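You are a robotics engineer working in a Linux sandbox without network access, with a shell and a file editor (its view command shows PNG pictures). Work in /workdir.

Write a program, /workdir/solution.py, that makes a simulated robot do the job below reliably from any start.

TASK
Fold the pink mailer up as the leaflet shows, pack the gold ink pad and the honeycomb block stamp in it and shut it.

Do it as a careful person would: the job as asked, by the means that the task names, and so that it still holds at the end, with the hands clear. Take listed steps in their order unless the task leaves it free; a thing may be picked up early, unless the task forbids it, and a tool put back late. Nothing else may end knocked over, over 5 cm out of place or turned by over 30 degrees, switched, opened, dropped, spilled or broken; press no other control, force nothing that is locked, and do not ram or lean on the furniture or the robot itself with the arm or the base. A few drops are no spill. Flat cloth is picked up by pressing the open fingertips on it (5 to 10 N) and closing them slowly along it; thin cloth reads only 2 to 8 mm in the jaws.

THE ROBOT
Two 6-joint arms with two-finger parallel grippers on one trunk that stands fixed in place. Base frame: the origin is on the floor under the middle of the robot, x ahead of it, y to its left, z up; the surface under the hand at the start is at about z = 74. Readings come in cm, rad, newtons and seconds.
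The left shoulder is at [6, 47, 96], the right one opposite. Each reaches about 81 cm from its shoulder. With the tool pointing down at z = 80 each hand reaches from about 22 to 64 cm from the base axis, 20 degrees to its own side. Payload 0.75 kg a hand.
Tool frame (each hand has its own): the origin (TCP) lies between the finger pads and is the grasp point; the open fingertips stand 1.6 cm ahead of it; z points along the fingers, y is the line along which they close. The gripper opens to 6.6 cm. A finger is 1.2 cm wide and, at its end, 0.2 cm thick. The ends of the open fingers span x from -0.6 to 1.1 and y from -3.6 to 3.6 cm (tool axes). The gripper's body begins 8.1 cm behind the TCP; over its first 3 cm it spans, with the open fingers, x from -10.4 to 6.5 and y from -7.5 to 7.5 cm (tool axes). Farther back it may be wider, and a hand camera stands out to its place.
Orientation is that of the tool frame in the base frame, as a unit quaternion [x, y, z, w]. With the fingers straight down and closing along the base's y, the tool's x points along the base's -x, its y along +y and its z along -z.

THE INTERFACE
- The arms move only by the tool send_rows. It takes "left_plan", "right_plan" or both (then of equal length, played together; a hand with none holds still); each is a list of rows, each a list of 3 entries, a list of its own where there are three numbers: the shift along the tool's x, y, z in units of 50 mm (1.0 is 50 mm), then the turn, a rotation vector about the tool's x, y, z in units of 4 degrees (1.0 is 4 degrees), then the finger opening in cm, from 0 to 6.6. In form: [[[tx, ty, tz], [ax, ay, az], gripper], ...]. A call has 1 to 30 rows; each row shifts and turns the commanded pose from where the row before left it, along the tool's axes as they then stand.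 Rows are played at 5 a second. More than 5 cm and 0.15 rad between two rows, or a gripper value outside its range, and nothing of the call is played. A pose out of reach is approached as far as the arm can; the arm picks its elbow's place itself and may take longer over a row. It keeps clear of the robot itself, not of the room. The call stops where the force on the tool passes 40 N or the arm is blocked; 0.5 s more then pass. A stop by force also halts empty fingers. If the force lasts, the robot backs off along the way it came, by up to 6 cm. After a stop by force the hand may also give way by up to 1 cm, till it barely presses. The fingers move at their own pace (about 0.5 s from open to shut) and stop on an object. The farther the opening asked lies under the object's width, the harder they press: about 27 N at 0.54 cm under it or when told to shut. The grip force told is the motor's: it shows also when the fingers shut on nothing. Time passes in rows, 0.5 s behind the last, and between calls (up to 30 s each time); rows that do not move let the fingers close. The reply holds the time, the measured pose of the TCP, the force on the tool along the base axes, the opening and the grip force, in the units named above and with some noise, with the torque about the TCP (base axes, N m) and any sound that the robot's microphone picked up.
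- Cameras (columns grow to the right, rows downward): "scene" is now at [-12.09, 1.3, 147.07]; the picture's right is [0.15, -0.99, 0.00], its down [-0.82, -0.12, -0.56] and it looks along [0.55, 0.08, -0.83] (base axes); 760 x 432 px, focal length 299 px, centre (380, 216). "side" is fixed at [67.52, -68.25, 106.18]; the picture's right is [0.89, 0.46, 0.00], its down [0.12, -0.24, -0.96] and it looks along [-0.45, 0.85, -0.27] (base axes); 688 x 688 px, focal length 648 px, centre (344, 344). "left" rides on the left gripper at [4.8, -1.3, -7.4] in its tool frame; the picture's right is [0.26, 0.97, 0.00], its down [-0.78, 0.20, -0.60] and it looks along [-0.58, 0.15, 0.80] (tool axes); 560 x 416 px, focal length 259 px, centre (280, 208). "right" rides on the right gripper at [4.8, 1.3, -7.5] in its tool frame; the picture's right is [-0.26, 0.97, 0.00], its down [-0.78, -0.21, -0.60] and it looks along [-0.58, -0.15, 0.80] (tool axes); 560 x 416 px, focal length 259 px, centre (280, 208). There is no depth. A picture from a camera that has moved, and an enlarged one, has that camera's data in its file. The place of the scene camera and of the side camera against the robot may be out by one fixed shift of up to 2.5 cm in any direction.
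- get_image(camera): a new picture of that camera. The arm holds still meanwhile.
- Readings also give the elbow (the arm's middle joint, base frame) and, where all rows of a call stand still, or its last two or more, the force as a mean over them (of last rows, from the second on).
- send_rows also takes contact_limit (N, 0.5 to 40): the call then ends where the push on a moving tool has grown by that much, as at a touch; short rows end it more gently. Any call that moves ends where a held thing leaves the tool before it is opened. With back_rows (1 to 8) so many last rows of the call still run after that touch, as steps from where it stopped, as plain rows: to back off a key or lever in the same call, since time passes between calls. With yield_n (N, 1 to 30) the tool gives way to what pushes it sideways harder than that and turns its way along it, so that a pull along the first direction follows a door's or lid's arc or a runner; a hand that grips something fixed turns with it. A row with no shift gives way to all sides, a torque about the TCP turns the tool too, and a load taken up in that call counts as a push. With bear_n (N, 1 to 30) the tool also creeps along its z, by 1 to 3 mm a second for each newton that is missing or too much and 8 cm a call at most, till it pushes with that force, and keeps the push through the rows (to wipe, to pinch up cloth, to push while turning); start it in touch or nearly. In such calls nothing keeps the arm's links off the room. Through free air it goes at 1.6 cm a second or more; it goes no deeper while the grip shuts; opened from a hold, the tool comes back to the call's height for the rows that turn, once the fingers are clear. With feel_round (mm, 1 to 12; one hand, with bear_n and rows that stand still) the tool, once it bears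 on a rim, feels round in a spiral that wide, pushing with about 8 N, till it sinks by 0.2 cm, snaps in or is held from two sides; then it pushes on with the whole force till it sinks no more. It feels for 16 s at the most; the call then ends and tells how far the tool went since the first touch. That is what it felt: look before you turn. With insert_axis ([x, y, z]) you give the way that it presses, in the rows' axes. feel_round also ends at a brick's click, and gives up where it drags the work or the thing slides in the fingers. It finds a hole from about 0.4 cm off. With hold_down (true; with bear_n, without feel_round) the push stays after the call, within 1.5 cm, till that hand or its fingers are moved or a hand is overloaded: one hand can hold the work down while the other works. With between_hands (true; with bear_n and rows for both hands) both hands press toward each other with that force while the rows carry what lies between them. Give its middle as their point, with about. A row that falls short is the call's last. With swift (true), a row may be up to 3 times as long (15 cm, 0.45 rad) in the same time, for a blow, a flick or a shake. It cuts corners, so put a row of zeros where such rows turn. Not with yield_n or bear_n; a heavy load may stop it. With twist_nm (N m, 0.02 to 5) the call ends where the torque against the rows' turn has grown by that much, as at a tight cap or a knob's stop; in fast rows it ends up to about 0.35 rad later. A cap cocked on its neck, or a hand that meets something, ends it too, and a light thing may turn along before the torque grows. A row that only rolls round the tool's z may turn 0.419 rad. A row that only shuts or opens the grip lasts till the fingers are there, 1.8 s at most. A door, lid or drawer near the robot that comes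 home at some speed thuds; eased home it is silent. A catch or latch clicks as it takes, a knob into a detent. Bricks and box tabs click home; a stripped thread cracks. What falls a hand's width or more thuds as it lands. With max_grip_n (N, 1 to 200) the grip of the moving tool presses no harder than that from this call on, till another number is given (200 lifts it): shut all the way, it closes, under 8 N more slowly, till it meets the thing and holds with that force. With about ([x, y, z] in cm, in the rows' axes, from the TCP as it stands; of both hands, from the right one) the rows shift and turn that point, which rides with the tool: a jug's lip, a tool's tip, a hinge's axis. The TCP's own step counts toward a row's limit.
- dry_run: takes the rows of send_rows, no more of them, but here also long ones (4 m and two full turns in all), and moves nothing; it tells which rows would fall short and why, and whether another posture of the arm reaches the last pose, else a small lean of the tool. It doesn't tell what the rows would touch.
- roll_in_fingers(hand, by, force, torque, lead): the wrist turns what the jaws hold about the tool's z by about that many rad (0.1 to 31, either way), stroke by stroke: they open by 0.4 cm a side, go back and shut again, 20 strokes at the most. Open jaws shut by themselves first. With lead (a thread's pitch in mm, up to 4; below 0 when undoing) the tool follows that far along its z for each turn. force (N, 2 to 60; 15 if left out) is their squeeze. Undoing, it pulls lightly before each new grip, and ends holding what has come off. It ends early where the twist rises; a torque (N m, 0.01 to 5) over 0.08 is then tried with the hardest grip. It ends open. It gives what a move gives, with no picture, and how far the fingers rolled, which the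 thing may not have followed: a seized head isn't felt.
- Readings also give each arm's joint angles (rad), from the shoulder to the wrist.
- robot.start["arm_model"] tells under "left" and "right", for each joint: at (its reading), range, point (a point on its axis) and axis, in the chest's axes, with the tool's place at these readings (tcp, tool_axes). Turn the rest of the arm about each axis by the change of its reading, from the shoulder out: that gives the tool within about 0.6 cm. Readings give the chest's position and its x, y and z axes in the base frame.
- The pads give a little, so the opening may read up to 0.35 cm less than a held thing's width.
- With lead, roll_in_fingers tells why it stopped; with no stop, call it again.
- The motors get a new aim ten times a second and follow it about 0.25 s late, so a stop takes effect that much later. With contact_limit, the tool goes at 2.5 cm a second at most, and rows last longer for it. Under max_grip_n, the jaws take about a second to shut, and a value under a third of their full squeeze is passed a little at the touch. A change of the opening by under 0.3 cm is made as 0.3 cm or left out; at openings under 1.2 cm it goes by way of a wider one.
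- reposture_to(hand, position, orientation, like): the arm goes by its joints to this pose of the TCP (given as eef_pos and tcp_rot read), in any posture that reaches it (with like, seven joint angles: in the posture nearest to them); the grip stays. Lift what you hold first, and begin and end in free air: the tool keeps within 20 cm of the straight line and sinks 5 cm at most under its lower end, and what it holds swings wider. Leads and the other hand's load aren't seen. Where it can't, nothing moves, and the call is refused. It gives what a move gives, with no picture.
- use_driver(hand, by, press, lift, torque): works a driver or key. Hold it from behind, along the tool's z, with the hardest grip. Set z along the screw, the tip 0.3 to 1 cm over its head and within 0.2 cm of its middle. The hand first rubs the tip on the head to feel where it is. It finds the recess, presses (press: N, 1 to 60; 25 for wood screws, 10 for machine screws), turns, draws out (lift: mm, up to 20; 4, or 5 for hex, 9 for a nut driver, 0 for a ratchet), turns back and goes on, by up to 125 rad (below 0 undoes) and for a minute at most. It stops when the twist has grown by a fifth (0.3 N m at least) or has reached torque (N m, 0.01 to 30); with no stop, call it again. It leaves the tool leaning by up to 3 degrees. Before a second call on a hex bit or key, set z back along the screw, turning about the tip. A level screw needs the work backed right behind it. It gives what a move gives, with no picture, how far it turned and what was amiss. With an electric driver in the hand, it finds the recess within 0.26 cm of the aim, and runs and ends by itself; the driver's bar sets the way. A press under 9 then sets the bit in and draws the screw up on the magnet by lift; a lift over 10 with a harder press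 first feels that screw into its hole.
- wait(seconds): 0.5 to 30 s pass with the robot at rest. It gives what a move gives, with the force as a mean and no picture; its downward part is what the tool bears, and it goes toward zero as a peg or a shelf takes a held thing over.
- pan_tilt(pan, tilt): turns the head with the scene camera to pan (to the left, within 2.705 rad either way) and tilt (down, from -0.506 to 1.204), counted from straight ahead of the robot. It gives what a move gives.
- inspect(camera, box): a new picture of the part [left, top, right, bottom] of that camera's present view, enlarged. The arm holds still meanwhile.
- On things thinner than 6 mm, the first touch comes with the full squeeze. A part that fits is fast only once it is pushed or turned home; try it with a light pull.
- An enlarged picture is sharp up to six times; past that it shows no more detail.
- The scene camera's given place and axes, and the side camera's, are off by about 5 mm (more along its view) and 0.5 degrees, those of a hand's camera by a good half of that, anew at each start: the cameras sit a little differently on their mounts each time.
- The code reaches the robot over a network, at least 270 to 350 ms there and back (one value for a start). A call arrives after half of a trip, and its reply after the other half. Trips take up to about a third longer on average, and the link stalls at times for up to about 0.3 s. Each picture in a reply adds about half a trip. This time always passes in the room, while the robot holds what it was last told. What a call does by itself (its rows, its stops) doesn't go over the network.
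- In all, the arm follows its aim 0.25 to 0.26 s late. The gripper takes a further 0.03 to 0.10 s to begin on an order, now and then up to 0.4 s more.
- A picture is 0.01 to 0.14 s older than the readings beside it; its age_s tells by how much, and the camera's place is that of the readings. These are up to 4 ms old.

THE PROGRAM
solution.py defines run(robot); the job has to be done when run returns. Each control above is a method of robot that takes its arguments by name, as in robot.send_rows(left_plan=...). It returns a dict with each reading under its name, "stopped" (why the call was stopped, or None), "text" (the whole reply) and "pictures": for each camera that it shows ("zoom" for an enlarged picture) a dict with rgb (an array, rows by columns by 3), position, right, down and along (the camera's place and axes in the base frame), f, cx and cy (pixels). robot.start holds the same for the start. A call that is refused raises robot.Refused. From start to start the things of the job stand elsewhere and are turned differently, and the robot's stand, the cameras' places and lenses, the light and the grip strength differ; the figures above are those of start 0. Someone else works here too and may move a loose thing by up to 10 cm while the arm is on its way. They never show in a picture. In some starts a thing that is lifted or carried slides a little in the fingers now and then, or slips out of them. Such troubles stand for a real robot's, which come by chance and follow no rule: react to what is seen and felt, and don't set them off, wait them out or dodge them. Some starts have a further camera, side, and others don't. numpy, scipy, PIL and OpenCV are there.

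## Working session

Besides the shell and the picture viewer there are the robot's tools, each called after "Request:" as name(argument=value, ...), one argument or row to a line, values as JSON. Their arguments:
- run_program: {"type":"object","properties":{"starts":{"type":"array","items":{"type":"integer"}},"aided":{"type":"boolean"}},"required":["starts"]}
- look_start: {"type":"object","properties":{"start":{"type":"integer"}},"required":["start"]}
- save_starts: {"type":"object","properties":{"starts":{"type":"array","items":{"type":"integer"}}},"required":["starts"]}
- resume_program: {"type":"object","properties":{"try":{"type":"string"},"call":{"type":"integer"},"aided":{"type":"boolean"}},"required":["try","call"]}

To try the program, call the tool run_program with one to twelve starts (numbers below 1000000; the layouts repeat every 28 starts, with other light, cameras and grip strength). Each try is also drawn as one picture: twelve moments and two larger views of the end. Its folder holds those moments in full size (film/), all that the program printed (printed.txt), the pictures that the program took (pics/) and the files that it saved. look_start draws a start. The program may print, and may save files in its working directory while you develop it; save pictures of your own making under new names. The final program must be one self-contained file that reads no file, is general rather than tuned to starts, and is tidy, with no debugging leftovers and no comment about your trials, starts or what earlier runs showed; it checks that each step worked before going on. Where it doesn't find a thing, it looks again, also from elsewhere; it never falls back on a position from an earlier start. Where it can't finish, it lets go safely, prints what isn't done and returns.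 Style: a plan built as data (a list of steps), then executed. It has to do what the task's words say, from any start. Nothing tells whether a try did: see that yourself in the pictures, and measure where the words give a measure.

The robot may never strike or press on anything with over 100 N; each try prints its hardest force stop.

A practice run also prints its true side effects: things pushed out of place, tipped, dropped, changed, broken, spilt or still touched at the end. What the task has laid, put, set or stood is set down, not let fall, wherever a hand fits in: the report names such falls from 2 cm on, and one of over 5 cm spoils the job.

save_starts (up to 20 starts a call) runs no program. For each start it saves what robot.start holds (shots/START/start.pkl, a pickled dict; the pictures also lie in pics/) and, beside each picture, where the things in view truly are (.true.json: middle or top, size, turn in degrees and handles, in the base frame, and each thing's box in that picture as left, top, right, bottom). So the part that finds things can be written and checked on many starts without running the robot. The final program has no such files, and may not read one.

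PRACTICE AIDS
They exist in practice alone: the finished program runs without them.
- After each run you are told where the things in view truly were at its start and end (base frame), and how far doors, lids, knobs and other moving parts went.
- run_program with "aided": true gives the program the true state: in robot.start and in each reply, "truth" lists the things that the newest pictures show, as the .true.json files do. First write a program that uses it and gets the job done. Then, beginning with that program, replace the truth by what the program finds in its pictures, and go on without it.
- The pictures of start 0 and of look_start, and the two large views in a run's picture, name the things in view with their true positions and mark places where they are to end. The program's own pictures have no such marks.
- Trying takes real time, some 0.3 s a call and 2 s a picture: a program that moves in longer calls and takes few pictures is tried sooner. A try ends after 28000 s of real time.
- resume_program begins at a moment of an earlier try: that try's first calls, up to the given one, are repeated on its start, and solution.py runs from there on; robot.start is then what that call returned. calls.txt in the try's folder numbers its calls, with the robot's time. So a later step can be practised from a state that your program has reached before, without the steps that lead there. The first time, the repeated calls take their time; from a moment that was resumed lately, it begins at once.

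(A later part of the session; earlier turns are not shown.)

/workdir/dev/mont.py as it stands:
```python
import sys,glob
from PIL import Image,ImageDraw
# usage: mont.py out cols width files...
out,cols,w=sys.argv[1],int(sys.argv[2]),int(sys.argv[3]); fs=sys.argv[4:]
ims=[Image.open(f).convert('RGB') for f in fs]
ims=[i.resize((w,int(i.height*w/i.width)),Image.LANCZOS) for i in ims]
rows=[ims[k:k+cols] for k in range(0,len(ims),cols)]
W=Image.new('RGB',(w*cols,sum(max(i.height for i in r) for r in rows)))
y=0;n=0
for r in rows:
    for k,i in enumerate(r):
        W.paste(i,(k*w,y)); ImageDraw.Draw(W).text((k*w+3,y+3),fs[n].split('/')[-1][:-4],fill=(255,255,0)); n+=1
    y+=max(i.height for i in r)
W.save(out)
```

```bash
cd /workdir/dev; cat p1_motion.py p4_plan.py
```

```text
import re
from collections import namedtuple
from functools import partial

import cv2
import numpy as np
from scipy.ndimage import map_coordinates
from scipy.optimize import least_squares, minimize
from scipy.spatial.transform import Rotation

TABLE = 74.0                    # height of the table top (all lengths in cm)
TIP = 1.6                       # fingertips ahead of the TCP
OPEN = 6.6                      # widest opening of a gripper
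UP = np.array([0.0, 0.0, 1.0])
JOINTS = [0, 1, 3, 4, 5, 6]     # the six moving joints among the seven that are read
JOINT_LAG = np.radians([0.28, 0.45, 0.5, 0.4, 0.3, 0.4])        # how far friction holds a joint back
JOINT_STIFFNESS = np.array([160.0, 260.0, 180.0, 40.0, 40.0, 15.0])  # N m per rad


class Failed(Exception):
    """A step did not get its result."""


# ---------------------------------------------------------------- geometry

def turn(vector):
    """Rotation matrix of a rotation vector (rad)."""
    return cv2.Rodrigues(np.asarray(vector, float))[0]


def turn_vector(matrix):
    return Rotation.from_matrix(matrix).as_rotvec()


def about(axis, degrees):
    return turn(np.eye(3)["xyz".index(axis)] * np.radians(degrees))


def polar(radius, degrees):
    return radius * np.cos(np.radians(degrees)), radius * np.sin(np.radians(degrees))


def pointing(azimuth, tilt, roll=0.0):
    """Tool axes with the fingers leaning from straight down toward an azimuth; at roll 0 they close level."""
    return about("z", azimuth) @ about("y", 180 - tilt) @ about("z", roll)


class Frame(namedtuple("Frame", "x y yaw")):
    """A place on the table: origin and turn (degrees) in the base frame."""

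    @property
    def axes(self):
        return about("z", self.yaw)

    def world(self, points):
        return np.asarray(points, float) @ self.axes.T + [self.x, self.y, TABLE]

    def local(self, points):
        return (np.asarray(points, float) - [self.x, self.y, TABLE]) @ self.axes


def apart(a, b):
    """How far two places differ (cm), a degree counting as 0.4 cm."""
    return np.linalg.norm(np.subtract(a, b) * (1, 1, 0.4))


def between(a, b):
    """Places from one to another, a few cm apart."""
    return [Frame(*place) for place in np.linspace(a, b, int(np.linalg.norm(np.subtract(b, a) * (1, 1, 0.2)) / 3) + 2)]


# Where a hand is to be: TCP, tool axes, opening, and the force (N) that it is to put on what it touches.
Goal = namedtuple("Goal", "position axes opening push")


def goal(frame, point, axes, opening=0.0, finger=0, push=(0, 0, 0)):
    """The goal that puts a fingertip (-1, +1, or 0 for midway between the two) on a point of a frame."""
    axes = frame.axes @ axes
    return Goal(frame.world(point) - axes @ [0, finger * opening / 2, TIP], axes, opening,
                frame.axes @ np.asarray(push, float))


# ---------------------------------------------------------------- arms

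class Arm:
    """One arm's kinematics. True joint angles are the read ones plus `offset`."""

    def __init__(self, name, start):
        model = start["arm_model"][name]
        chest = np.array(start["chest position"])
        self.name = name
        self.side = 1 if name == "right" else -1
        self.rest = np.array(model["at"])[JOINTS]
        self.limits = np.array(model["range"])[JOINTS] + [0.06, -0.06]
        self.points = np.array(model["point"])[JOINTS] + chest
        self.joint_axes = np.array([a / np.linalg.norm(a) for a in np.array(model["axis"])[JOINTS]])
        self.tcp = np.array(model["tcp"]) + chest
        self.tool = Rotation.from_matrix(np.array(model["tool_axes"]).T).as_matrix()
        self.offset = np.zeros(6)
        self.mount = np.zeros(6)
        self.read(start)
        self.opening = float(np.clip(self.width, 0, OPEN))
        self.restart()

    def read(self, reply):
        self.angles = np.array(reply[self.name + "_joint angles"])[JOINTS]
        self.reading = (np.array(reply[self.name + "_eef_pos"], float),
                        Rotation.from_quat(reply[self.name + "_tcp_rot"]).as_matrix())
        self.width = reply[self.name + "_gripper_width"]
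        self.force = np.array(reply[self.name + "_wrist_force"])

    def restart(self):
        """Go on from where the arm is, as the robot does after a stop."""
        self.command = self.reading
        self.target = self.angles + self.offset
        self.lead = np.zeros(6)
        self.push = np.zeros(3)

    def forward(self, angles):
        """TCP, tool axes and Jacobian."""
        axes, shift, points, lines = np.eye(3), np.zeros(3), [], []
        for point, axis, change in zip(self.points, self.joint_axes, angles - self.rest):
            points.append(axes @ point + shift)
            lines.append(axes @ axis)
            step = turn(lines[-1] * change)
            axes, shift = step @ axes, step @ (shift - points[-1]) + points[-1]
        tcp, lines = axes @ self.tcp + shift, np.array(lines)
        return tcp, axes @ self.tool, np.vstack([np.cross(lines, tcp - points).T, lines.T])

    def inverse(self, position, axes, angles):
        """Joint angles near the given ones for a pose, and how far they miss it (cm; a rad counts as 2 cm)."""
        weight = np.array([1, 1, 1, 12, 12, 12])
        for _ in range(80):
            tcp, tool, jacobian = self.forward(angles)
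            error = np.r_[position - tcp, turn_vector(axes @ tool.T)] * weight
            if np.linalg.norm(error) < 0.01:
                break
            jacobian = jacobian * weight[:, None]
            step = np.linalg.solve(jacobian.T @ jacobian + 0.2 * np.eye(6), jacobian.T @ error)
            angles = np.clip(angles + step * min(1, 0.3 / np.abs(step).max()), *self.limits.T)
        return angles, max(np.linalg.norm(error[:3]), np.linalg.norm(error[3:]) / 6)

    def posture(self, aim):
        """Joint angles for a goal with the wrist bent the usual way, or None if it is out of reach."""
        heading = np.arctan2(*(aim.position - self.points[0])[1::-1]) * self.joint_axes[0, 2]
        for roll in (0, -2, 2):
            angles, miss = self.inverse(aim.position, aim.axes, np.array([heading, 0.4, 1.6, 0, 1.0, roll]))
            if miss < 0.05 and angles[4] > 0:
                return angles
        return None

    def reaches(self, goals):
        """Whether the arm can go through these goals in one posture."""
        angles = self.posture(goals[0])
        if angles is None:
            return False
        for aim in goals:
            angles, miss = self.inverse(aim.position, aim.axes, angles)
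            if miss > 0.05:
                return False
        return True

    def pose(self):
        """The true TCP and tool axes."""
        return self.forward(self.angles + self.offset)[:2]

    def fingertip(self, finger=0):
        position, axes = self.pose()
        return position + axes @ [0, finger * self.width / 2, TIP]

    def aim(self):
        """The goal that the hand was last given."""
        return Goal(*self.forward(self.target)[:2], self.opening, self.push)

    def row(self, angles, opening, push):
        """The row that leads to true joint angles, allowing for joint friction and for a push."""
        change = angles - self.target
        self.lead = np.clip(self.lead + 3 * change, -JOINT_LAG, JOINT_LAG)
        self.target, self.opening, self.push = angles, opening, push
        give = self.forward(angles)[2][:3].T @ push / 100 / JOINT_STIFFNESS
        position, axes, _ = self.forward(angles - self.offset + self.lead + give)
        shift = self.command[1].T @ (position - self.command[0])
        rotation = turn_vector(self.command[1].T @ axes)
        shift *= min(1, 4.9 / max(np.linalg.norm(shift), 1e-9))
        rotation *= min(1, 0.148 / max(np.linalg.norm(rotation), 1e-9))
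        self.command = (self.command[0] + self.command[1] @ shift, self.command[1] @ turn(rotation))
        return [(shift / 5).tolist(), (np.degrees(rotation) / 4).tolist(), float(np.clip(opening, 0, OPEN))]


class Rig:
    """Moves the arms through goals."""

    def __init__(self, robot):
        self.robot = robot
        self.left, self.right = Arm("left", robot.start), Arm("right", robot.start)
        self.arms = (self.left, self.right)
        self.heard = ""

    def arm(self, side):
        return self.right if side > 0 else self.left

    def take(self, reply):
        for arm in self.arms:
            arm.read(reply)
        self.heard += reply["text"]
        return reply

    def play(self, tracks, carrying=False, **options):
        """Play lists of (joint angles, opening, push), one list per arm, all of one length.

        After a stop the rest is played with lighter pushes; the third stop ends it."""
        done, stops, length = 0, 0, len(next(iter(tracks.values())))
        tracks = {arm: tracks.get(arm, [(arm.target, arm.opening, arm.push)] * length) for arm in self.arms}
        ease = 1.0
        while done < length:
            before = {arm: dict(vars(arm)) for arm in tracks}
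            plans = {arm.name + "_plan": [arm.row(angles, opening, ease * push)
                                          for angles, opening, push in track[done:done + 30]]
                     for arm, track in tracks.items()}
            forecast = self.robot.dry_run(**plans)["text"]
            if "short" in forecast or "every row is in reach" not in forecast:
                for arm in tracks:
                    vars(arm).update(before[arm])
                raise Failed(forecast)
            stop = self.take(self.robot.send_rows(**plans, **options))["stopped"]
            if not stop:
                done += 30
                continue
            for arm in tracks:
                arm.restart()
            stops += 1
            row = re.search(r"row (\d+)", stop)
            if carrying or stops > 2 or not row:
                raise Failed(stop)
            done += int(row.group(1)) - 1
            ease *= 1 if "left the tool" in stop else 0.6

    def move(self, paths, speed=8.0, slack=0.6, **options):
        """Take each hand along straight lines through its goals, in step with the other (speed in cm/s)."""
        last = {arm: arm.aim() for arm in paths}
        angles = {arm: arm.target for arm in paths}
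        tracks = {arm: [] for arm in paths}
        for index in range(max(map(len, paths.values()))):
            aims = {arm: path[min(index, len(path) - 1)] for arm, path in paths.items()}
            turns = {arm: turn_vector(last[arm].axes.T @ aims[arm].axes) for arm in paths}
            rows = int(np.ceil(max(max(np.linalg.norm(aims[arm].position - last[arm].position) * 5 / speed,
                                       np.linalg.norm(turns[arm]) / 0.11,
                                       np.linalg.norm(aims[arm].push - last[arm].push) / 5,
                                       abs(aims[arm].opening - last[arm].opening) * 2 / speed, 1)
                                   for arm in paths) - 0.01))
            for arm in paths:
                a, b = last[arm], aims[arm]
                for part in np.arange(1, rows + 1) / rows:
                    angles[arm], miss = arm.inverse(a.position + part * (b.position - a.position),
                                                    a.axes @ turn(part * turns[arm]), angles[arm])
                    if miss > slack:
                        raise Failed(f"the {arm.name} hand cannot reach {np.round(b.position)}")
                    tracks[arm].append((angles[arm], a.opening + part * (b.opening - a.opening),
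                                        a.push + part * (b.push - a.push)))
            last = aims
        self.play(tracks, **options)

    def follow(self, paths, speed):
        """Like move, but goal by goal, each time making up for what a hand missed at the last."""
        trims = {arm: np.zeros(3) for arm in paths}
        for aims in zip(*paths.values()):
            self.move({arm: [aim._replace(position=aim.position + trims[arm])] for arm, aim in zip(paths, aims)}, speed)
            for arm, aim in zip(paths, aims):
                miss = (aim.position - arm.pose()[0]) * [1, 1, aim.push[2] > -5]
                trims[arm] = np.clip(trims[arm] + 0.7 * miss, -1.5, 1.5)

    def swing(self, aims):
        """Take hands through free air to their goals, joint by joint."""
        ends = {arm: arm.posture(aim) for arm, aim in aims.items()}
        rows = 1
        for arm, end in ends.items():
            if end is None:
                raise Failed(f"the {arm.name} hand cannot reach {np.round(aims[arm].position)}")
            for part in np.linspace(0, 1, 5):
                rate = arm.forward(arm.target + part * (end - arm.target))[2] @ (end - arm.target)
                rows = max(rows, np.linalg.norm(rate[:3]) / 3.5, np.linalg.norm(rate[3:]) / 0.12,
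                           np.abs(end - arm.target).max() / 0.15)
        parts = np.linspace(0, 1, int(np.ceil(rows)) + 1)[1:]
        self.play({arm: [(arm.target + part * (end - arm.target), aims[arm].opening, np.zeros(3)) for part in parts]
                   for arm, end in ends.items()})

    def pause(self, seconds=0.5):
        self.take(self.robot.wait(seconds=seconds))


# ---------------------------------------------------------------- the plan

# What a step is called, what it does, how to tell that it is done, the folds that it should leave,
# how often it may be tried, and whether the job can go on without it.
Step = namedtuple("Step", "name action done folds tries optional", defaults=({}, 3, False))


def make_plan(job):
    """The steps in the order of the leaflet."""
    def folded(name, angle):
        return lambda: job.folds[name] >= angle

    def at_place(place, tolerance):
        return lambda: apart(job.frame, place) < tolerance

    def lift(end, hold):
        return Step(f"lift the {WALLS[end]} wall", partial(job.lift_wall, end, hold), folded(WALLS[end], 25),
                    {WALLS[end]: 43, (EARS[end], 1): 30}, 4)

    def crease(end, hold, least, rest):
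        return Step(f"crease the {WALLS[end]} wall", partial(job.crease_wall, end, hold), folded(WALLS[end], least),
                    {WALLS[end]: rest, (EARS[end], 1): 10})

    def slide(place, action):
        return Step(f"slide the mailer to x = {place.x:.0f}", action, at_place(place, 1.5), {}, 3, True)

    def crease_side(side):
        return Step(f"crease the {SIDES[side]} side", partial(job.crease_side, side), folded(("inner", side), 18),
                    bent_side(side, 8, 50), 4)

    def roll_side(side):
        return Step(f"roll the {SIDES[side]} side over and lock it", partial(job.roll_side, side),
                    lambda: is_locked(job.folds, side), {**locked_side(side), "back": 88, "front": 88})

    return [
        Step("calibrate arms and cameras", job.calibrate_hands, lambda: job.calibrated),
        *[Step(f"move the {item.name} out of the way", partial(job.set_aside, item),
               lambda item=item: not job.in_the_way(item), {}, 4) for item in (PAD, STAMP)],
        slide(FLAT_PLACE, job.square_blank),
        lift(1, HOLD_AT_FRONT),
        slide(HALF_WAY, partial(job.slide, HALF_WAY, HOLD_AT_FRONT)),
        crease(1, HOLD_ASLANT, 55, 63),
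        slide(WORK_PLACE, partial(job.slide, WORK_PLACE, HOLD_AT_BACK)),
        lift(-1, HOLD_AT_BACK),
        crease(-1, HOLD_AT_BACK, 60, 73),
        *[Step(f"fold the {SIDES[side]} {EARS[end]} in", partial(job.fold_ear, side, end), folded((EARS[end], side), 55),
               {(EARS[end], side): 75}) for side in (1, -1) for end in (1, -1)],
        Step("stand the long walls up", job.nudge_walls, lambda: job.folds["back"] + job.folds["front"] >= 136,
             {"back": 63, "front": 73}, 1, True),
        crease_side(1),
        roll_side(1),
        Step("fold the left ears further in", job.spread_ears,
             lambda: min(job.folds[ear, -1] for ear in EARS.values()) >= 80, {(ear, -1): 90 for ear in EARS.values()}, 2, True),
        crease_side(-1),
        roll_side(-1),
        *[Step(f"pack the {item.name}", partial(job.pack, item), lambda item=item: item in job.packed, {}, 4)
          for item in (PAD, STAMP)],
        slide(CLOSING_PLACE, partial(job.slide_box, CLOSING_PLACE)),
        Step("fold the tuck flap", job.fold_tuck, folded("tuck", 42), {"tuck": 56}),
        *[Step(f"fold the {SIDES[side]} wing", partial(job.fold_wing, side), folded(("wing", side), 82),
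               {("wing", side): 95}) for side in (1, -1)],
        Step("shut the lid", job.shut_lid, folded("lid", 85), {"lid": 90, "tuck": 90}),
    ]


def attempt(job, step):
    """Try a step once, take the hands away and look at what has come of it."""
    try:
        step.action()
    except (Failed, job.robot.Refused) as trouble:
        print(f"Could not {step.name}: {trouble}")
        job.back_off()
    job.park()
    if job.calibrated:
        job.look(step.folds)


def execute(job, plan):
    """Work through the plan. Gives the steps that are left undone."""
    for number, step in enumerate(plan):
        try:
            for _ in range(step.tries):
                if not step.done():
                    attempt(job, step)
        except (Failed, job.robot.Refused) as trouble:
            print(f"Cannot go on: {trouble}")
            return plan[number:]
        if not step.done() and not step.optional:
            return plan[number:]
    return []


def run(robot):
    job = Job(robot)
    undone = execute(job, make_plan(job))
    if undone:
        print("Not done: " + "; ".join(step.name for step in undone))
    else:
        print("The mailer is folded, packed and shut.")
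```

```bash
cd /workdir/dev; sed -n 296,364p p3_job.py; cat p2b_shape.py
```

```text
        self.go(side, [tip(edge - 1, -0.25)], 2)
        self.go(side, [tip(edge - 1, 0.9)], 1)
        arc = [np.add(polar((edge - crease - 1) * (1 - 0.08 * part), 50 * part), (crease, 0.4))
               for part in (0.4, 0.6, 0.8, 1)]
        self.go(side, [tip(x, z, 8 + 2 * z) for x, z in arc], 3)
        self.go(side, [tip(edge + 2, arc[-1][1], 20)], 8)

    def wall_finger(self, end, x, angle, force=0.0, opening=4.5, yaw=0.0):
        """The right hand with a finger behind the front (-1) or back (+1) wall, and one before it."""
        y, z = polar(4.4, angle)
        roll = 90 - end * np.interp(angle, (20, 90, 145), (0, 90, 105 + 5 * end))
        push = polar(force, angle + 90)
        return self.at(1, x, end * (HALF_WIDTH + y), z + np.interp(angle, (0, 15, 90), (0.15, 0.4, 0.2)),
                       180 + end * yaw, np.interp(angle, (0, 20), (45, 52)), roll, opening, -1,
                       (0, end * push[0], push[1]))

    def lift_wall(self, end, hold):
        """Pry an ear up, slip a finger under it and lift its wall, which then stays half way up."""
        ear = EARS[end], 1
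        self.hold(-1, *hold)
        for _ in range(3):
            if self.folds[ear] < 13:
                self.pry(1, end * 8.6, EAR_END, EAR_X)
                self.rise([self.rig.right], 9)
                self.look({ear: 18}, settled=True)
        if self.folds[ear] < 6:
            raise Failed("the ear stays flat")
        self.rig.swing({self.rig.right: self.wall_finger(end, 17, 40)})
        self.go(1, [self.wall_finger(end, 16.5, 0), self.wall_finger(end, 11, 0)], 7)
        self.go(1, [self.wall_finger(end, 8.2, 0)], 3)
        self.go(1, [self.wall_finger(end, 8.2, angle, 2.5 + 0.055 * angle) for angle in np.linspace(10, 96 + 6 * end, 9)], 4)
        self.go(1, [self.wall_finger(end, 8.8, angle) for angle in (80, 60, 40, 25)] + [self.wall_finger(end, 17, 25)], 7)

    def crease_wall(self, end, hold):
        """Fold a half raised wall far over. Its ear is pressed flat on the way, or it would dig in."""
        self.hold(-1, *hold)
        first = max(self.folds[WALLS[end]] - 12, 20)
        self.rig.swing({self.rig.right: self.wall_finger(end, 17, max(first, 40))})
        self.go(1, [self.wall_finger(end, 16.5, first), self.wall_finger(end, 7.2, first)], 6)
        self.go(1, [self.wall_finger(end, 7.2, *stage) for stage in (
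            (max(first, 50), 2), (65, 3), (80, 4), (86, 4, 0.7), (86, 4, 0.7, 26), (100, 6, 1, 18))], 4)
        self.go(1, [self.wall_finger(end, 7.4, *stage) for stage in (
            (110, 8, 1.8, 8), (120, 9, 3.3), (130, 10, 4.5), (140, 10, 5), (148 + 4 * end, 11, 5.3))], 4)
        self.go(1, [self.wall_finger(end, 7.8, angle) for angle in (135, 110, 85, 60)] + [self.wall_finger(end, 17, 60)], 7)

    def nudge_walls(self):
        """Push the long walls upright and let them come back slowly: then they rest as steep as they can."""
        self.hold(-1, *HOLD_FOR_NUDGING)
        self.rig.swing({self.rig.right: self.at(1, 7, -10, 12, 180, 30)})
        self.go(1, [self.at(1, 7, y, z, 180, 30, push=(0, force, 0)) for y, z, force in (
            (-10, 4.5, 0), (-6, 4.8, 2), (-10, 4.5, 0), (-10, 12, 0))] + [self.at(1, 18, -10, 13, 180, 40)], 6)
        self.rig.swing({self.rig.right: self.at(1, 19, 11, 13, 180, 52)})
        self.go(1, [self.at(1, x, y, z, azimuth, 52, push=(0, -force, 0)) for x, y, z, azimuth, force in (
            (16, 11.5, 2.5, 180, 0), (8.2, 11, 2.2, 180, 0), (7.6, 6.2, 4, 198, 4), (8.2, 11, 2.5, 180, 0),
            (16, 11.5, 4, 180, 0), (20, 11, 14, 180, 0))], 6)

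    # ------------------------------------------------ ears

    def ear_finger(self, side, end, wall, angle, force=0.0):
        """A hand with its shut fingers on the outside of an ear."""
        axes, shift = hinged({WALLS[end]: wall, (EARS[end], 1): angle})[EARS[end], 1]
        azimuth = np.interp(angle, (50, 130), (180, 150)) if end > 0 else 180
        return self.at(side, *(axes @ [EAR_X + 4.2, end * (HALF_WIDTH + 3), -0.3] + shift), azimuth,
                       np.interp(angle, (50, 130), (45, 33)), push=force * axes[:, 2])

    def fold_ear(self, side, end):
        self.hold(-side, *HOLD_BETWEEN_WALLS)
        wall = self.folds[WALLS[end]]
        start = self.ear_finger(side, end, wall, -50)


# ---------------------------------------------------------------- the folded mailer in a picture

PANELS = [None] + list(FLAPS)
GRID = 0.05                       # cell size of the map of the flat blank
GRID_CORNER = np.array([-25.0, -15.0])


def panel_tables():
    """A map of the flat blank with each panel's number, and points along the panels' rims."""
    numbers = np.full((1000, 1000), 255, np.uint8)
    rims = []
    for number, name in enumerate(PANELS):
        polygon = FLAPS[name][3] if name else BOTTOM
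        if cv2.contourArea(np.float32(polygon), True) < 0:
            polygon = polygon[::-1]
        cv2.fillPoly(numbers, [np.int32(np.round((polygon - GRID_CORNER) / GRID))[:, ::-1]], number)
        points, outward = rim_points([polygon], 0.6)
        cut = np.ones(len(points), bool)
        for flap, (parent, point, direction, _) in FLAPS.items():
            if name in (flap, parent):
                cut &= np.abs((points - point) @ direction[::-1]) > 0.01
        rims.append((np.full(len(points), number), lifted(points, CARD / 2), lifted(outward, 0), cut))
    return (numbers, *map(np.concatenate, zip(*rims)))


PANEL_MAP, EDGE_PANEL, EDGE_POINT, EDGE_OUTWARD, EDGE_CUT = panel_tables()

# The panels' rims that a camera should see: points of the outline against the room with the way out across it in
# the picture, and points of cut edges that show in front of other panels; all with weights.
Edges = namedtuple("Edges", "outline across outline_weight cuts cut_weight")


def visible_edges(camera, frame, folds, reach):
    """The edges of a mailer with these folds; `reach` is how many pixels to either side have to be clear."""
    axes, shifts = map(np.array, zip(*hinged(folds).values()))
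    eye, view = frame.local(camera.position), frame.axes.T @ camera.axes
    eyes = np.einsum("pij,pi->pj", axes, eye - shifts).astype(np.float32)

    def depths(rays):
        """How far along each ray each panel is met (infinite where it is not)."""
        rays = np.float32(rays) @ np.float32(axes)
        far = (CARD / 2 - eyes[:, 2:]) / (rays[..., 2] + 1e-9)
        cells = np.clip((eyes[:, None, :2] + far[..., None] * rays[..., :2] - GRID_CORNER) / GRID, 0, 999).astype(int)
        return np.where(PANEL_MAP[cells[..., 0], cells[..., 1]] == np.arange(len(PANELS))[:, None], far, np.inf)

    turns = axes[EDGE_PANEL]
    points = np.einsum("nij,nj->ni", turns, EDGE_POINT) + shifts[EDGE_PANEL]
    outward, normal = np.einsum("nij,nj->ni", turns, EDGE_OUTWARD), turns[:, :, 2]
    rays = points - eye
    distance = np.linalg.norm(rays, axis=1)
    rays /= distance[:, None]
    seen = depths(rays).min(0) > distance - 0.12
    points, outward, normal, rays, cut = (values[seen] for values in (points, outward, normal, rays, EDGE_CUT))
    across = np.cross(np.cross(normal, outward), rays)
    length = np.linalg.norm(across, axis=1)
    across *= (np.sign((across * outward).sum(1)) / (length + 1e-9))[:, None]
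    step = across * max(reach / camera.f, 0.003)
    inner, outer = (np.isfinite(depths(rays + way * step)).any(0) for way in (-1, 1))
    surface = np.where(cut[:, None], -np.sign((normal * rays).sum(1))[:, None] * normal, across) * CARD / 2
    facing = -(outward * rays).sum(1)
    on_outline, dashed = inner & ~outer, cut & (facing > 0.3) & (points[:, 2] > 0.5)
    return Edges((points + surface)[on_outline], (across @ view[:, :2])[on_outline],
                 (length * np.where(cut, 1, 0.5))[on_outline], points[dashed], (length * np.minimum(1.5 * facing, 1))[dashed])


class Shape:
    """Fits the mailer's place and folds to a scene picture."""

    def __init__(self, colours, camera):
        self.camera = camera
        self.scale = camera.f / 900                 # pixels to a millimetre at the mailer, about
        self.votes = np.float32(colours.pink) - (~colours.pink & (colours.light > 0.55 * colours.table_light))
        size = 2 * int(2.5 * self.scale) + 3
        green = np.log(colours.rgb[..., 1:].min(-1).astype(np.float32) + 20)
        lines = cv2.morphologyEx(green, cv2.MORPH_TOPHAT, cv2.getStructuringElement(cv2.MORPH_ELLIPSE, (size, size)))
        dashes = cv2.GaussianBlur(np.clip(lines * 4 - 0.4, 0, 1), (0, 0), 1.5 * self.scale)
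        self.dashes = (np.minimum(5 * dashes, 2) - 1) * cv2.GaussianBlur(np.abs(self.votes), (0, 0), 3 * self.scale)
        self.blurred = {}

    def agreement(self, edges, frame, blur):
        """How well edges at a place agree with the picture, blurred by so many millimetres."""
        reach = blur * self.scale
        if blur not in self.blurred:
            self.blurred[blur] = cv2.GaussianBlur(self.votes, (0, 0), reach)
        pixels = self.camera.project(frame.world(edges.outline))
        inside, outside = (sample(self.blurred[blur], pixels + way * reach * edges.across) for way in (-1, 1))
        total = np.minimum(inside, -outside) @ edges.outline_weight
        if blur < 4:
            total += 0.7 * sample(self.dashes, self.camera.project(frame.world(edges.cuts))) @ edges.cut_weight
        return total

    def score(self, frame, folds, blur):
        return self.agreement(visible_edges(self.camera, frame, folds, blur * self.scale), frame, blur)

    def place(self, frame, folds, blurs):
        """The best place near a given one."""
        for blur in blurs:
            edges = visible_edges(self.camera, frame, folds, blur * self.scale)
            simplex = frame + np.vstack([np.zeros(3), np.diag([0.1, 0.1, 0.4])]) * blur
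            frame = Frame(*minimize(lambda place: -self.agreement(edges, Frame(*place), blur), frame, method="Nelder-Mead",
                                    options={"initial_simplex": simplex, "xatol": 0.02, "fatol": 0.1}).x)
        return frame

    def best(self, frame, folds, choices, blur, doubt=np.inf):
        """The best of several changes to the folds; with a doubt (degrees), large changes count against."""
        def merit(choice):
            return (self.score(frame, {**folds, **choice}, blur)
                    - sum((angle - folds[name]) ** 2 for name, angle in choice.items()) / doubt ** 2)

        return {**folds, **max(choices, key=merit)}

    def search(self, frame, folds):
        """The best place on a coarse grid round a given one."""
        edges = visible_edges(self.camera, frame, folds, 10 * self.scale)
        places = [Frame(*place) for place in frame + np.mgrid[-10.5:11:1.5, -10.5:11:1.5, -24:25:6].reshape(3, -1).T]
        return max(places, key=lambda place: self.agreement(edges, place, 10))

    def refine(self, frame, folds, unknown, loose):
        frame = self.place(frame, folds, (10, 5))
        for blur in (3, 1.5):
            for name in unknown:
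                folds = self.best(frame, folds, fold_choices(name, unknown), 3)
            for name in loose:
                folds = self.best(frame, folds, [{name: folds[name] + blur * step} for step in range(-4, 5)], blur, 6)
            frame = self.place(frame, folds, (blur,))
        edges = visible_edges(self.camera, frame, folds, 2 * self.scale)
        return frame, folds, self.agreement(edges, frame, 2) / (edges.outline_weight.sum() + 1)

    def fit(self, frame, folds, unknown, loose):
        """The place, the folds and the quality of the fit. Unknown folds may have any angle, loose ones a near one."""
        near, elsewhere = self.refine(frame, folds, unknown, loose), self.search(frame, folds)
        if apart(elsewhere, near[0]) > 2.5:
            far = self.refine(elsewhere, folds, unknown, loose)
            if far[2] > near[2] + 0.05:
                return far
        return near


def fold_choices(name, unknown):
    """The angles that a flap may rest at, together with the flaps that hang on it."""
    if name[0] == "outer":
        return [bent_side(name[1], outer, bend) for outer in range(0, 91, 5)
                for bend in (0, 12, 25, 40, 55, 70, 90, 110)] + [locked_side(name[1])]
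    if name[0] in ("top", "inner"):
        return [{}]
    if name == "lid":
        return [{name: angle, "tuck": tuck} for angle in range(0, 91, 3) for tuck in (57, 90)]
    if (f"{name} ear", 1) in unknown:
        return [{name: angle, (f"{name} ear", 1): ear} for angle in range(0, 91, 4) for ear in (5, 22, 40)]
    return [{name: angle} for angle in range(0, 115, 3)]


def bent_side(side, outer, bend):
    return {("outer", side): outer, ("top", side): bend / 2, ("inner", side): bend / 2}


def locked_side(side):
    return {("outer", side): 90, ("top", side): 81, ("inner", side): 99}


def is_locked(folds, side):
    return folds["inner", side] > 94


def springy_flaps(folds):
    """The flaps that have been folded and may since have moved a little."""
    def free(name):
        if isinstance(name, str):
            return True
        return name[0] == "wing" or name[0] not in ("top", "inner") and not is_locked(folds, name[1])

    return [name for name in FLAPS if folds[name] > 5 and free(name)]
```

```bash
cd /workdir/dev; cat hooks2.py x13.py build.sh; ls ../runs/059_start3 ../runs/059_start3/pics ../runs/059_start3/film
```

```text
# ---------------------------------------------------------------- dev hooks
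import pickle, base64, zlib, traceback, sys, time
np.set_printoptions(precision=2, suppress=True, linewidth=200)
KEY={'front wall':'front','back wall':'back','lid':'lid','tuck flap':'tuck'}
for _s,_n in ((-1,'left'),(1,'right')):
    for _k,_v in {'front ear':'front ear','back ear':'back ear','outer wall':'outer','wall top':'top','inner wall':'inner','lid wing':'wing'}.items(): KEY[_n+' '+_k]=(_v,_s)
N=lambda k:{'front':'F','back':'B'}.get(k,k) if isinstance(k,str) else 'LR'[k[1]>0]+k[0].replace('back ear','be').replace('front ear','fe').replace('outer','out').replace('inner','in')
LOG=open('dev.txt','w'); _print=print; BRIEF=[]
def print(*a): _print(*a,file=LOG); LOG.flush()
class Spy:
    def __init__(s,robot,calls): s._r=robot; s.start=robot.start; s.Refused=robot.Refused; s.calls=calls; s.truth={}; s.fresh=set(); s.note(robot.start); s.job=None
    def note(s,r):
        if r.get('truth'): s.fresh=set()
        for t in r.get('truth') or []: s.truth[t['name']]=t; s.fresh.add(t['name'])
    def __getattr__(s,n):
        f=getattr(s._r,n)
        def call(**k):
            r=f(**k); s.calls+=1; s.note(r)
            if n=='send_rows':
                known=('t:','chest','head','stops so')+tuple(h+k for h in ('left_','right_') for k in ('eef','tcp','wrist','gripper','joint','elbow'))+('left joints allow','right joints allow')
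                extra=[l for l in r['text'].split('\n') if not l.startswith(known) and 'joints allow' not in l and 'mean force' not in l]
                if extra: print('  ![%d]'%s.calls,' / '.join(extra)[:260])
            return r
        return call
def tframe(j):
    T=j.robot.truth; m=T['pink mailer']; yaw=m['yaw']
    ps={'left outer wall':(-9.32,0),'right outer wall':(9.32,0),'front wall':(0,-5.9),'back wall':(0,5.9)}
    A=[(ps[k],T['pink mailer '+k]['pivot'][:2]) for k in ps if 'pink mailer '+k in j.robot.fresh]+[((0,0),m['centre'][:2])]
    a=np.array([x[0] for x in A],float); b=np.array([x[1] for x in A])
    if len(A)>2:
        a0,b0=a-a.mean(0),b-b.mean(0); y=np.degrees(np.arctan2((a0[:,0]*b0[:,1]-a0[:,1]*b0[:,0]).sum(),(a0*b0).sum())); yaw=np.clip(y,yaw-.5,yaw+.5)
    return Frame(*(b-a@about('z',yaw)[:2,:2].T).mean(0),yaw)
def tfolds(j): return {KEY[n[12:]]:t['now'] for n,t in j.robot.truth.items() if n[12:] in KEY and 'now' in t and n in j.robot.fresh}
SHOWN={}
def st(j,tag='',arms=(),finger=0):
    R=j.robot; m=R.truth.get('pink mailer')
    h=' '.join('%s=%d'%(N(k),round(v)) for k,v in tfolds(j).items() if abs(v-SHOWN.get(k,0))>=1.5 and not SHOWN.update({k:v}))
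    s=' '.join('%s%s e%s F%s w%.2f'%(a.name[0],np.round(j.frame.local(a.fingertip(finger*a.side)),1),np.round(j.frame.axes.T@(a.pose()[0]-a.aim().position),1),np.round(j.frame.axes.T@a.force).astype(int),a.width) for a in arms)
    print('  %d %s |'%(R.calls,tag),h,'|',m and '%s %s %s %d t%d'%(*m['centre'],m['yaw'],m['tilt']),s)
_move=Rig.move
def move(rig,paths,*a,**k):
    f=sys._getframe(1)
    while f.f_code.co_name in('go','follow','carry'): f=f.f_back
    try: _move(rig,paths,*a,**k)
    finally:
        if rig.robot.job.frame is not None and f.f_code.co_name!='rise': st(rig.robot.job,f.f_code.co_name,list(paths))
Rig.move=move
_fit=Shape.fit; LAST={}
def fit(S,frame,folds,unknown,loose):
    t=time.time(); r=_fit(S,frame,folds,unknown,loose); LAST.update(q=r[2],t=time.time()-t,prior=(tuple(frame),dict(folds),unknown,loose),cam=tuple(S.camera)); return r
Shape.fit=fit
_scene=Job.scene
def scene(j,corners):
    r=_scene(j,corners); LAST['rgb']=r[0].rgb; return r
Job.scene=scene
_look=Job.look
def look(j,expected=None,settled=False):
    try: return _look(j,expected,settled)
    finally:
        T=tfolds(j); e=np.subtract(j.frame,tframe(j)) if T else np.zeros(3)
        if getattr(j,'tied',None) is None: j.tied=e; print(' tied',e)
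        bad=' '.join('%s %d/%d'%(N(k),j.folds[k],v) for k,v in T.items() if abs(j.folds[k]-v)>5)
        print(' LOOK%s %d q%.2f'%('.' if settled else '',j.robot.calls,LAST['q']),np.round(j.frame,1),'err',np.round(e-j.tied,1),' '.join('%s=%d'%(N(k),j.folds[k]) for k in (expected or {})),'MISFIT '+bad if bad else '')
        if not settled or expected or apart(e,j.tied)>0.5:
            pickle.dump(dict(jpg=cv2.imencode('.png',LAST['rgb'])[1],cam=LAST['cam'],prior=LAST['prior'],frame=tuple(np.add(tframe(j),j.tied)) if T else tuple(j.frame),folds={**j.folds,**T},fresh=set(T)),open('ob_%04d.pkl'%j.robot.calls,'wb'))
Job.look=look
_match=match_item
def match_item(item,rgb,camera,centre,reach,floor=0.0):
    p,q=_match(item,rgb,camera,centre,reach,floor); t=JOB.robot.truth.get(item.name)
    print(' ITEM',JOB.robot.calls,item.name[:5],'q%.2f'%q,np.round(p,1),'floor %.1f'%floor,t and ('true',t['centre'],t['yaw'],t['tilt'],item.name in JOB.robot.fresh)); return p,q
def plain(o):
    if isinstance(o,Item): return ('@item',o.name)
    if isinstance(o,tuple) and hasattr(o,'_fields'): return ('@nt',type(o).__name__,[plain(x) for x in o])
    if isinstance(o,(list,set)): return type(o)(plain(x) for x in o)
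    if isinstance(o,dict): return {plain(k):plain(x) for k,x in o.items()}
    return o
def unplain(o):
    if isinstance(o,tuple) and len(o) and isinstance(o[0],str):
        if o[0]=='@item': return PAD if o[1]==PAD.name else STAMP
        if o[0]=='@nt': return globals()[o[1]](*[unplain(x) for x in o[2]])
    if isinstance(o,(list,set)): return type(o)(unplain(x) for x in o)
    if isinstance(o,dict): return {unplain(k):unplain(x) for k,x in o.items()}
    return o
def save(j,name):
    d=dict(calls=j.robot.calls,step=name,truth=j.robot.truth,start={k:v for k,v in j.robot.start.items() if k not in('pictures','truth')},
           job=plain({k:v for k,v in vars(j).items() if k not in('robot','rig')}),arms=[dict(vars(a)) for a in j.rig.arms])
    pickle.dump(d,open('st_%d.pkl'%j.robot.calls,'wb'))
_attempt=attempt
def attempt(job,step):
    save(job,step.name); print('STEP',job.robot.calls,step.name)
    if BRIEF and BRIEF[-1][0]==step.name: BRIEF[-1][1]+=1
    else: BRIEF.append([step.name,1])
    _attempt(job,step)
    if not step.done(): print('NOT DONE',step.name)
def snap(j,q=(0,0,4),half=16,cam='scene'):
    c=j.overview if cam=='scene' else j.side_cam; p=j.frame.world(q); u,v=c.project(p); hw=half*c.f/((p-c.position)@c.axes[:,2]); W,H=2*c.centre; hh=hw*H/W
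    j.robot.inspect(camera=cam,box=[max(0,int(u-hw)),max(0,int(v-hh)),min(int(W),int(u+hw)),min(int(H),int(v+hh))])
UNTIL=None; experiment=None
def run(robot):
    global JOB
    d=pickle.loads(zlib.decompress(base64.b64decode(STATE))) if STATE else None
    R=Spy(robot,d['calls'] if d else 0)
    if d: R.start=d['start']; R.truth={**d['truth'],**R.truth}
    JOB=j=Job(R); R.job=j
    if d:
        for a,v in zip(j.rig.arms,d['arms']): vars(a).update(v)
        vars(j).update(unplain(d['job']))
    elif 'side' in robot.start['pictures']: j.side_cam=Camera.of(robot.start['pictures']['side'])
    plan=make_plan(j); names=[s.name for s in plan]
    plan=plan[names.index(d['step'].replace('raise the','crease the')) if d else 0:names.index(UNTIL)+1 if UNTIL else None]
    try:
        left=experiment(j) if experiment else execute(j,plan)
        _print('UNDONE: '+left[0].name if left else 'ALL DONE','| repeated:',[b for b in BRIEF if b[1]>1])
    except Exception: _print(traceback.format_exc()[-700:]); print(traceback.format_exc())
UNTIL='roll the right side over and lock it'
_d=Job.draw_walls_upright
def draw(j):
    _d(j); snap(j,(0,0,4),14); st(j,'snap'); j.robot.get_image(camera='left'); st(j,'snap'); j.robot.get_image(camera='right'); st(j,'snap')
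Job.draw_walls_upright=draw
_mp=make_plan
def make_plan(j): return [s._replace(tries=min(s.tries,1 if 'roll' in s.name else 2)) for s in _mp(j)]
#!/bin/bash
# build.sh [extra.py|-] [RUNDIR/st_N.pkl]   (dev build)   |   build.sh final
cd /workdir/dev
P="p1_motion.py p2_vision.py p2b_shape.py p2c_items.py p3_job.py p4_plan.py"
if [ "$1" = final ]; then cat $P > ../solution.py; python3 -m py_compile ../solution.py; exit; fi
X=$1; [ "$X" = - ] && X=
cat $P hooks2.py $X > ../solution.py
if [ -n "$2" ]; then python3 -c "
import zlib,base64,pickle,sys
b=open('/workdir/runs/$2','rb').read(); print('STATE=%r'%base64.b64encode(zlib.compress(b)).decode()); d=pickle.loads(b); print('resume at call',d['calls'],d['step'],file=sys.stderr)" >> ../solution.py; else echo "STATE=None" >> ../solution.py; fi
python3 -m py_compile ../solution.py
../runs/059_start3:
calls.txt
dev.txt
film
film.png
ob_0482.pkl
ob_0499.pkl
ob_0520.pkl
ob_0535.pkl
ob_0573.pkl
pics
printed.txt
solution.py
st_463.pkl
st_499.pkl
st_520.pkl

../runs/059_start3/film:
00_0s.png
01_36s.png
02_65s.png
03_103s.png
04_157s.png
05_221s.png
06_274s.png
07_383s.png
08_531s.png
09_693s.png
10_769s.png
11_858s.png

../runs/059_start3/pics:
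512_zoom.json
512_zoom.png
516_zoom.json
516_zoom.png
519_zoom.json
519_zoom.png
532_zoom.json
532_zoom.png
550_zoom.json
550_zoom.png
553_zoom.json
553_zoom.png
556_zoom.json
556_zoom.png
572_zoom.json
572_zoom.png
575_zoom.json
575_zoom.png
578_zoom.json
578_zoom.png
588_zoom.json
588_zoom.png
597_zoom.json
597_zoom.png
598_left.json
598_left.png
599_right.json
599_right.png
627_zoom.json
627_zoom.png
```

```bash
cd /workdir/runs/059_start3/pics; python3 ../../../dev/mont.py /workdir/dev/m1.png 2 760 578_zoom.png 588_zoom.png 597_zoom.png 598_left.png
```

```text
(no output)
```

View /workdir/dev/m1.png

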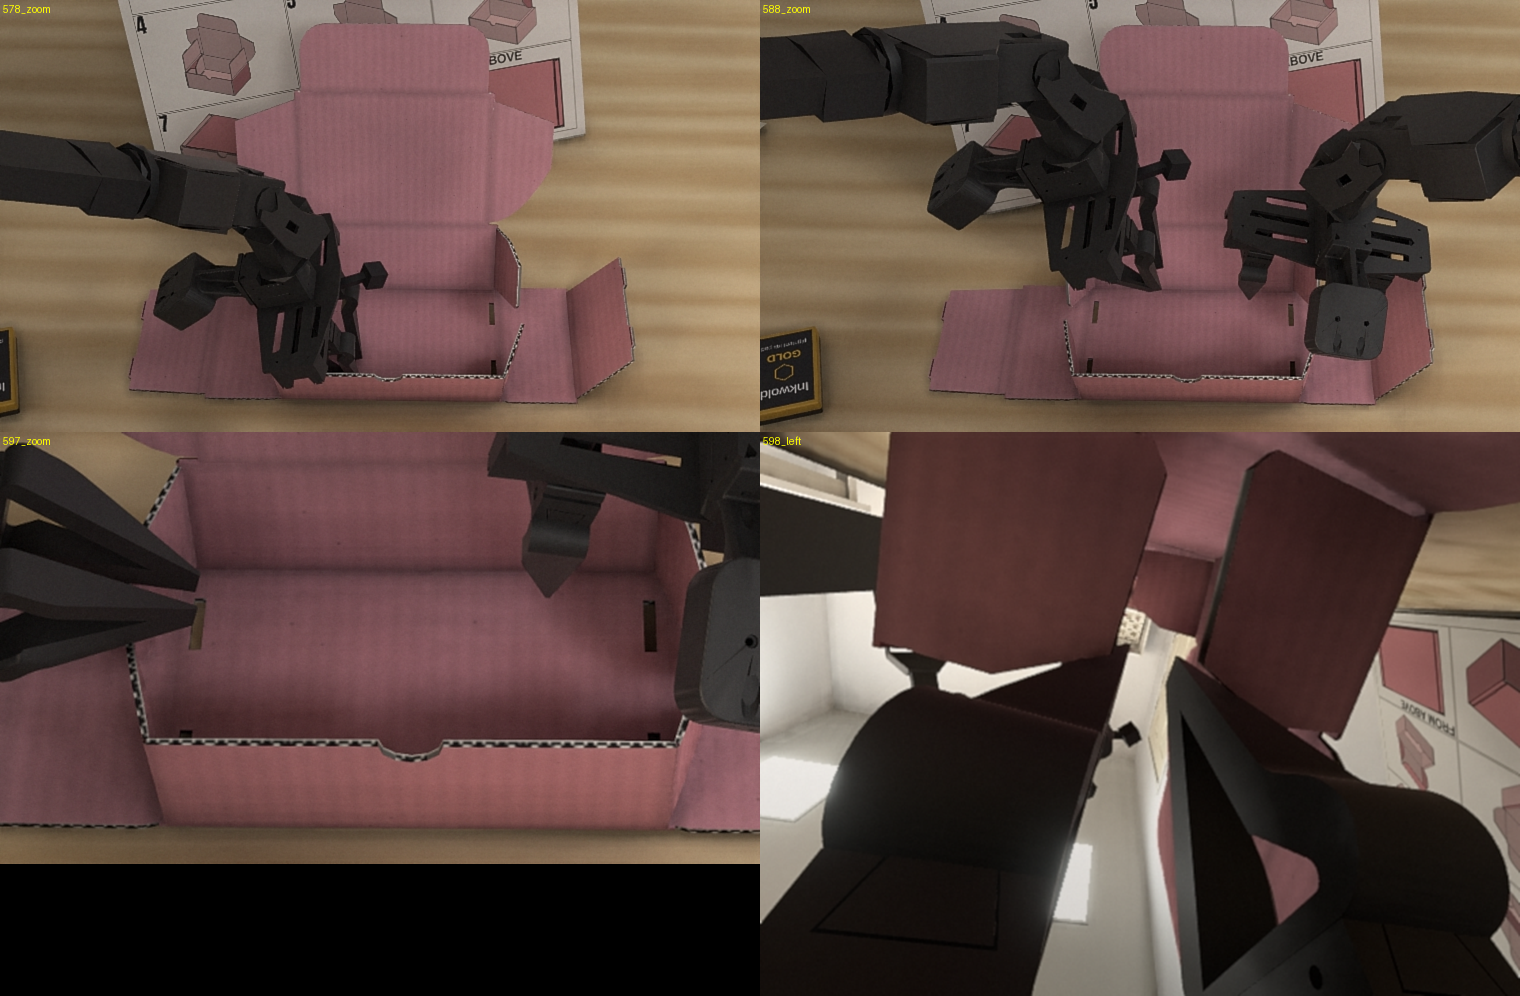

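```bash
cd /workdir/dev; grep -n "def raise_side" -A22 p3_job.bak1; grep -n "def roll_side" -A18 p3_job.bak1; echo ----; cat x6.py | head -50; dev=1; ./s.sh 058_start3 521 | cut -c1-170
```

```text
238:    def raise_side(self, side):
239-        """Pry a side flap up, reach under it and carry it over, so that it stays half raised."""
240-        def tip(radius, angle, tilt):
241-            x, z = polar(radius, angle)
242-            return self.at(side, HALF_LENGTH + x, 0, z + 0.2, 180, tilt, 90, 5, -1)
243-
244-        self.pry(side, 0, SIDE_END, HALF_LENGTH)
245-        self.go(side, [tip(14.2, 4, 40), tip(13, 1.5, 42), tip(10.4, 3, 42)], 5)
246-        self.go(side, [tip(np.interp(angle, (0, 40, 105), (10.4, 9.9, 9.5)), angle, np.interp(angle, (40, 105), (42, 25)))
247-                       for angle in np.linspace(10, 105, 10)], 6)
248-        self.go(side, [tip(10, 85, 25), tip(11, 65, 25), tip(13, 50, 25), tip(18, 48, 25)], 8)
249-
250-    def ear_fingers(self, back, front, lift=0.0, force=0.0):
251-        """The left hand with the flanks of its fingers on the top edges of the left ears."""
252-        places = hinged({"back": back, "front": front, ("back ear", 1): 75, ("front ear", 1): 75})
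253-        tips = [places[name, 1][0] @ [EAR_X + 4.9, end * (HALF_WIDTH + 4.6), CARD / 2] + places[name, 1][1]
254-                for name, end in (("back ear", 1), ("front ear", -1))]
255-        x, y, z = np.mean(tips, 0)
256-        return self.at(-1, x - 2.2, y, z + 0.58 + lift, 180, 74, 0, min(OPEN, tips[0][1] - tips[1][1] - 0.3),
257-                       push=(0, 0, -force))
258-
259-    def draw_walls_upright(self, back, front):
260-        self.rise([self.rig.left], 14)
----
def ear_press(j,s,back,front,x,lift=0,force=0,eb=75,ef=75):
    pl=hinged({'back':back,'front':front,('back ear',1):eb,('front ear',1):ef}); r=np.interp(x,(3,5.4),(5.65,4.35))
    b=pl['back ear',1][0]@[EAR_X+x,HALF_WIDTH+r,.15]+pl['back ear',1][1]; f=pl['front ear',1][0]@[EAR_X+x,-HALF_WIDTH-r,.15]+pl['front ear',1][1]
    m=(b+f)/2
    return j.at(s,m[0]-2.2,m[1],m[2]+.58+lift,180,74,0,min(OPEN,b[1]-f[1]-.3),push=(0,0,-force))
def experiment(j):
    R=j.rig.right; L=j.rig.left; verbose(j,-1); st(j,'all')
    j.hold(-1,-0.5,0,180,18,180,3); sync(j)
    j.rig.swing({R:j.at(1,7,-10,12,180,30)}); j.go(1,[j.at(1,7,-10,4.5,180,30),j.at(1,7,-6,4.8,180,30,push=(0,2,0)),j.at(1,7,-10,4.5,180,30),j.at(1,7,-10,12,180,30),j.at(1,18,-10,13,180,40)],6)
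    j.rig.swing({R:j.at(1,19,11,13,180,52)}); j.go(1,[j.at(1,16,11.5,2.5,180,52),j.at(1,8.2,11,2.2,180,52),j.at(1,7.6,6.2,4,198,52,push=(0,-4,0)),j.at(1,8.2,11,2.5,180,52),j.at(1,16,11.5,4,180,52),j.at(1,20,11,14,180,52)],6)
    a=L.aim(); j.rise([L],4); j.hold(-1,3,-2,180,18,180,2); sync(j); j.raise_side(1)
    sync(j)
    g=j.roll_fingers(1,35,20); X=j.frame.axes[:,0]
    j.rig.swing({R:g._replace(position=g.position+4.5*X+5*UP)})
    j.go(1,[g._replace(position=g.position+3*X),g],6)
    j.go(1,[j.roll_fingers(1,*a) for a in ((45,25),(60,35),(72,45),(78,60),(80,72))],4)
    j.rise([L],14); B,F=ang(j,'B'),ang(j,'F'); sync(j)
    g=ear_press(j,-1,B,F,5.0,6); j.rig.swing({L:g._replace(position=g.position-3*X+2*UP)}); j.finger=0
    j.go(-1,[g,ear_press(j,-1,B,F,5.0,1)],6); j.go(-1,[ear_press(j,-1,B,F,5.0,0,4)],2); both(j,(-4,0,4),16)
    for t in (.33,.66,1): j.go(-1,[ear_press(j,-1,B+t*(93-B),F+t*(93-F),4.9,0,5+7*t)],2)
    both(j,(0,0,4),16); save(j,'pressed'); j.finger=-1
    for a in ((82,90),(83,110),(84,130),(86,150),(88,170),(90,180)):
        g=j.roll_fingers(1,*a); j.go(1,[g._replace(push=-UP*np.interp(a[1],(60,110,180),(0,5,5)))],3)
    j.go(1,[R.aim()._replace(opening=0)],3); j.rig.pause(1); st(j,'p',[R],-1); snap(j,(8,0,4),12)
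    j.go(1,[R.aim()._replace(opening=3)],3); j.rise([R,L],12); st(j,'all');  snap(j,(0,0,4),16)
LOOK 521 q0.32 [39.4 2.4 -90.7] err [0 0 0.3] Rout=42 Rtop=15 Rin=3
STEP 521 roll the right side over and lock it
LOOK 524 q0.31 [39.4 2.4 -90.7] err [0 0 0.2]
526 hold | | 39.4 2.3 74.1 -91 t0 l[-3.6 -2.5 0.4] e[-0.6 -0.5 -0.1] F[-3 -2 28] w1.99
LOOK 527 q0.25 [39.4 2.4 -90.7] err [0 0 0.1]
531 roll_side | | 39.4 2.2 74.1 -91 t0 r[19.1 0.2 8.3] e[0 0.1 0.2] F[5 -4 0] w2.83
533 roll_side | Rbe=89 Rout=88 Rtop=33 Rin=12 F=69 Rfe=88 | 39.4 2.2 74.1 -91 t0 r[8.9 0.4 9.4] e[0.1 0.4 0.5] F[7 -4 3] w5.38
LOOK 536 q0.15 [39.4 2.8 -90.2] err [0.1 0.2 0.1] MIS Rin 32/11
542 draw_walls_upright | | 39.3 2.6 74.1 -90 t0 l[-7.8 0.5 8.1] e[0.2 -0.1 0.2] F[-2 -4 4] w6.60
544 draw_walls_upright | Lfe=75 Rout=90 Rtop=30 Lbe=69 Rfe=90 | 39.4 2.5 74.2 -90 t0 l[-8.1 0.2 5.6] e[0 0.2 0.5] F[-7 -5 28] w1.27
546 roll_side | B=91 Rtop=44 Rin=102 Rfe=92 | 39.4 2.5 74.1 -90 t0 r[8.3 0.5 4.4] e[0.2 0.5 1.9] F[4 -6 18] w2.21
548 roll_side | Rtop=38 Rin=112 Rfe=90 | 39.5 2.5 74.1 -90 t0 r[8.6 0.6 4.4] e[0 0.6 2.1] F[6 -6 22] w1.82
550 roll_side | Lfe=72 Rtop=44 Rin=115 Lbe=66 | 39.7 2.5 74.1 -90 t0 r[8.8 0.9 4.1] e[0.2 0.9 1.8] F[15 -9 18] w1.87
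552 roll_side | | 39.7 2.5 74.1 -89 t0 r[8.7 0.9 4.5] e[0.1 0.9 2.1] F[4 -2 18] w1.58
554 roll_side | Rtop=48 | 39.7 2.5 74.1 -89 t0 r[8.9 0.9 4.2] e[0.3 0.9 1.8] F[15 -9 18] w1.58
556 roll_side | Rin=124 | 39.7 2.5 74.1 -89 t0 r[9 1 4.3] e[0.4 0.9 1.9] F[8 -4 16] w0.96
558 roll_side | Rtop=56 Lbe=64 | 39.7 2.5 74.1 -89 t0 r[9.2 1 4.1] e[0.6 1 1.8] F[16 -9 17] w1.01
560 roll_side | Lfe=71 Rin=122 | 39.7 2.5 74.1 -89 t0 r[9.1 1 4.1] e[0.5 1 1.7] F[3 0 15] w0.82
562 roll_side | Lfe=60 Rtop=59 Lbe=49 | 39.8 2.7 75.0 -88 t5 l[-9.2 0.6 7.5] e[-1.1 0.5 -0.9] F[-3 6 -9] w2.23
566 leave_side_wall | Lfe=61 Lout=3 B=79 Rout=88 Rtop=40 Rin=99 F=79 Lbe=58 | 35.7 0.2 82.1 -84 t51 r[9.4 0.3 12.3] e[0.5 0.3 -0.7] F[-1 1 -4] w3.02
LOOK 572 q-0.52 [31 0.4 -94.8] err [-3.1 2.3 -5.4] Rout=84 Rtop=32 Rin=32 B=58 F=70 MIS Lfe 82/61 Rout 84/52 Rin 32/72 Lbe 78/57
Cannot go on: the mailer is not clearly seen
```

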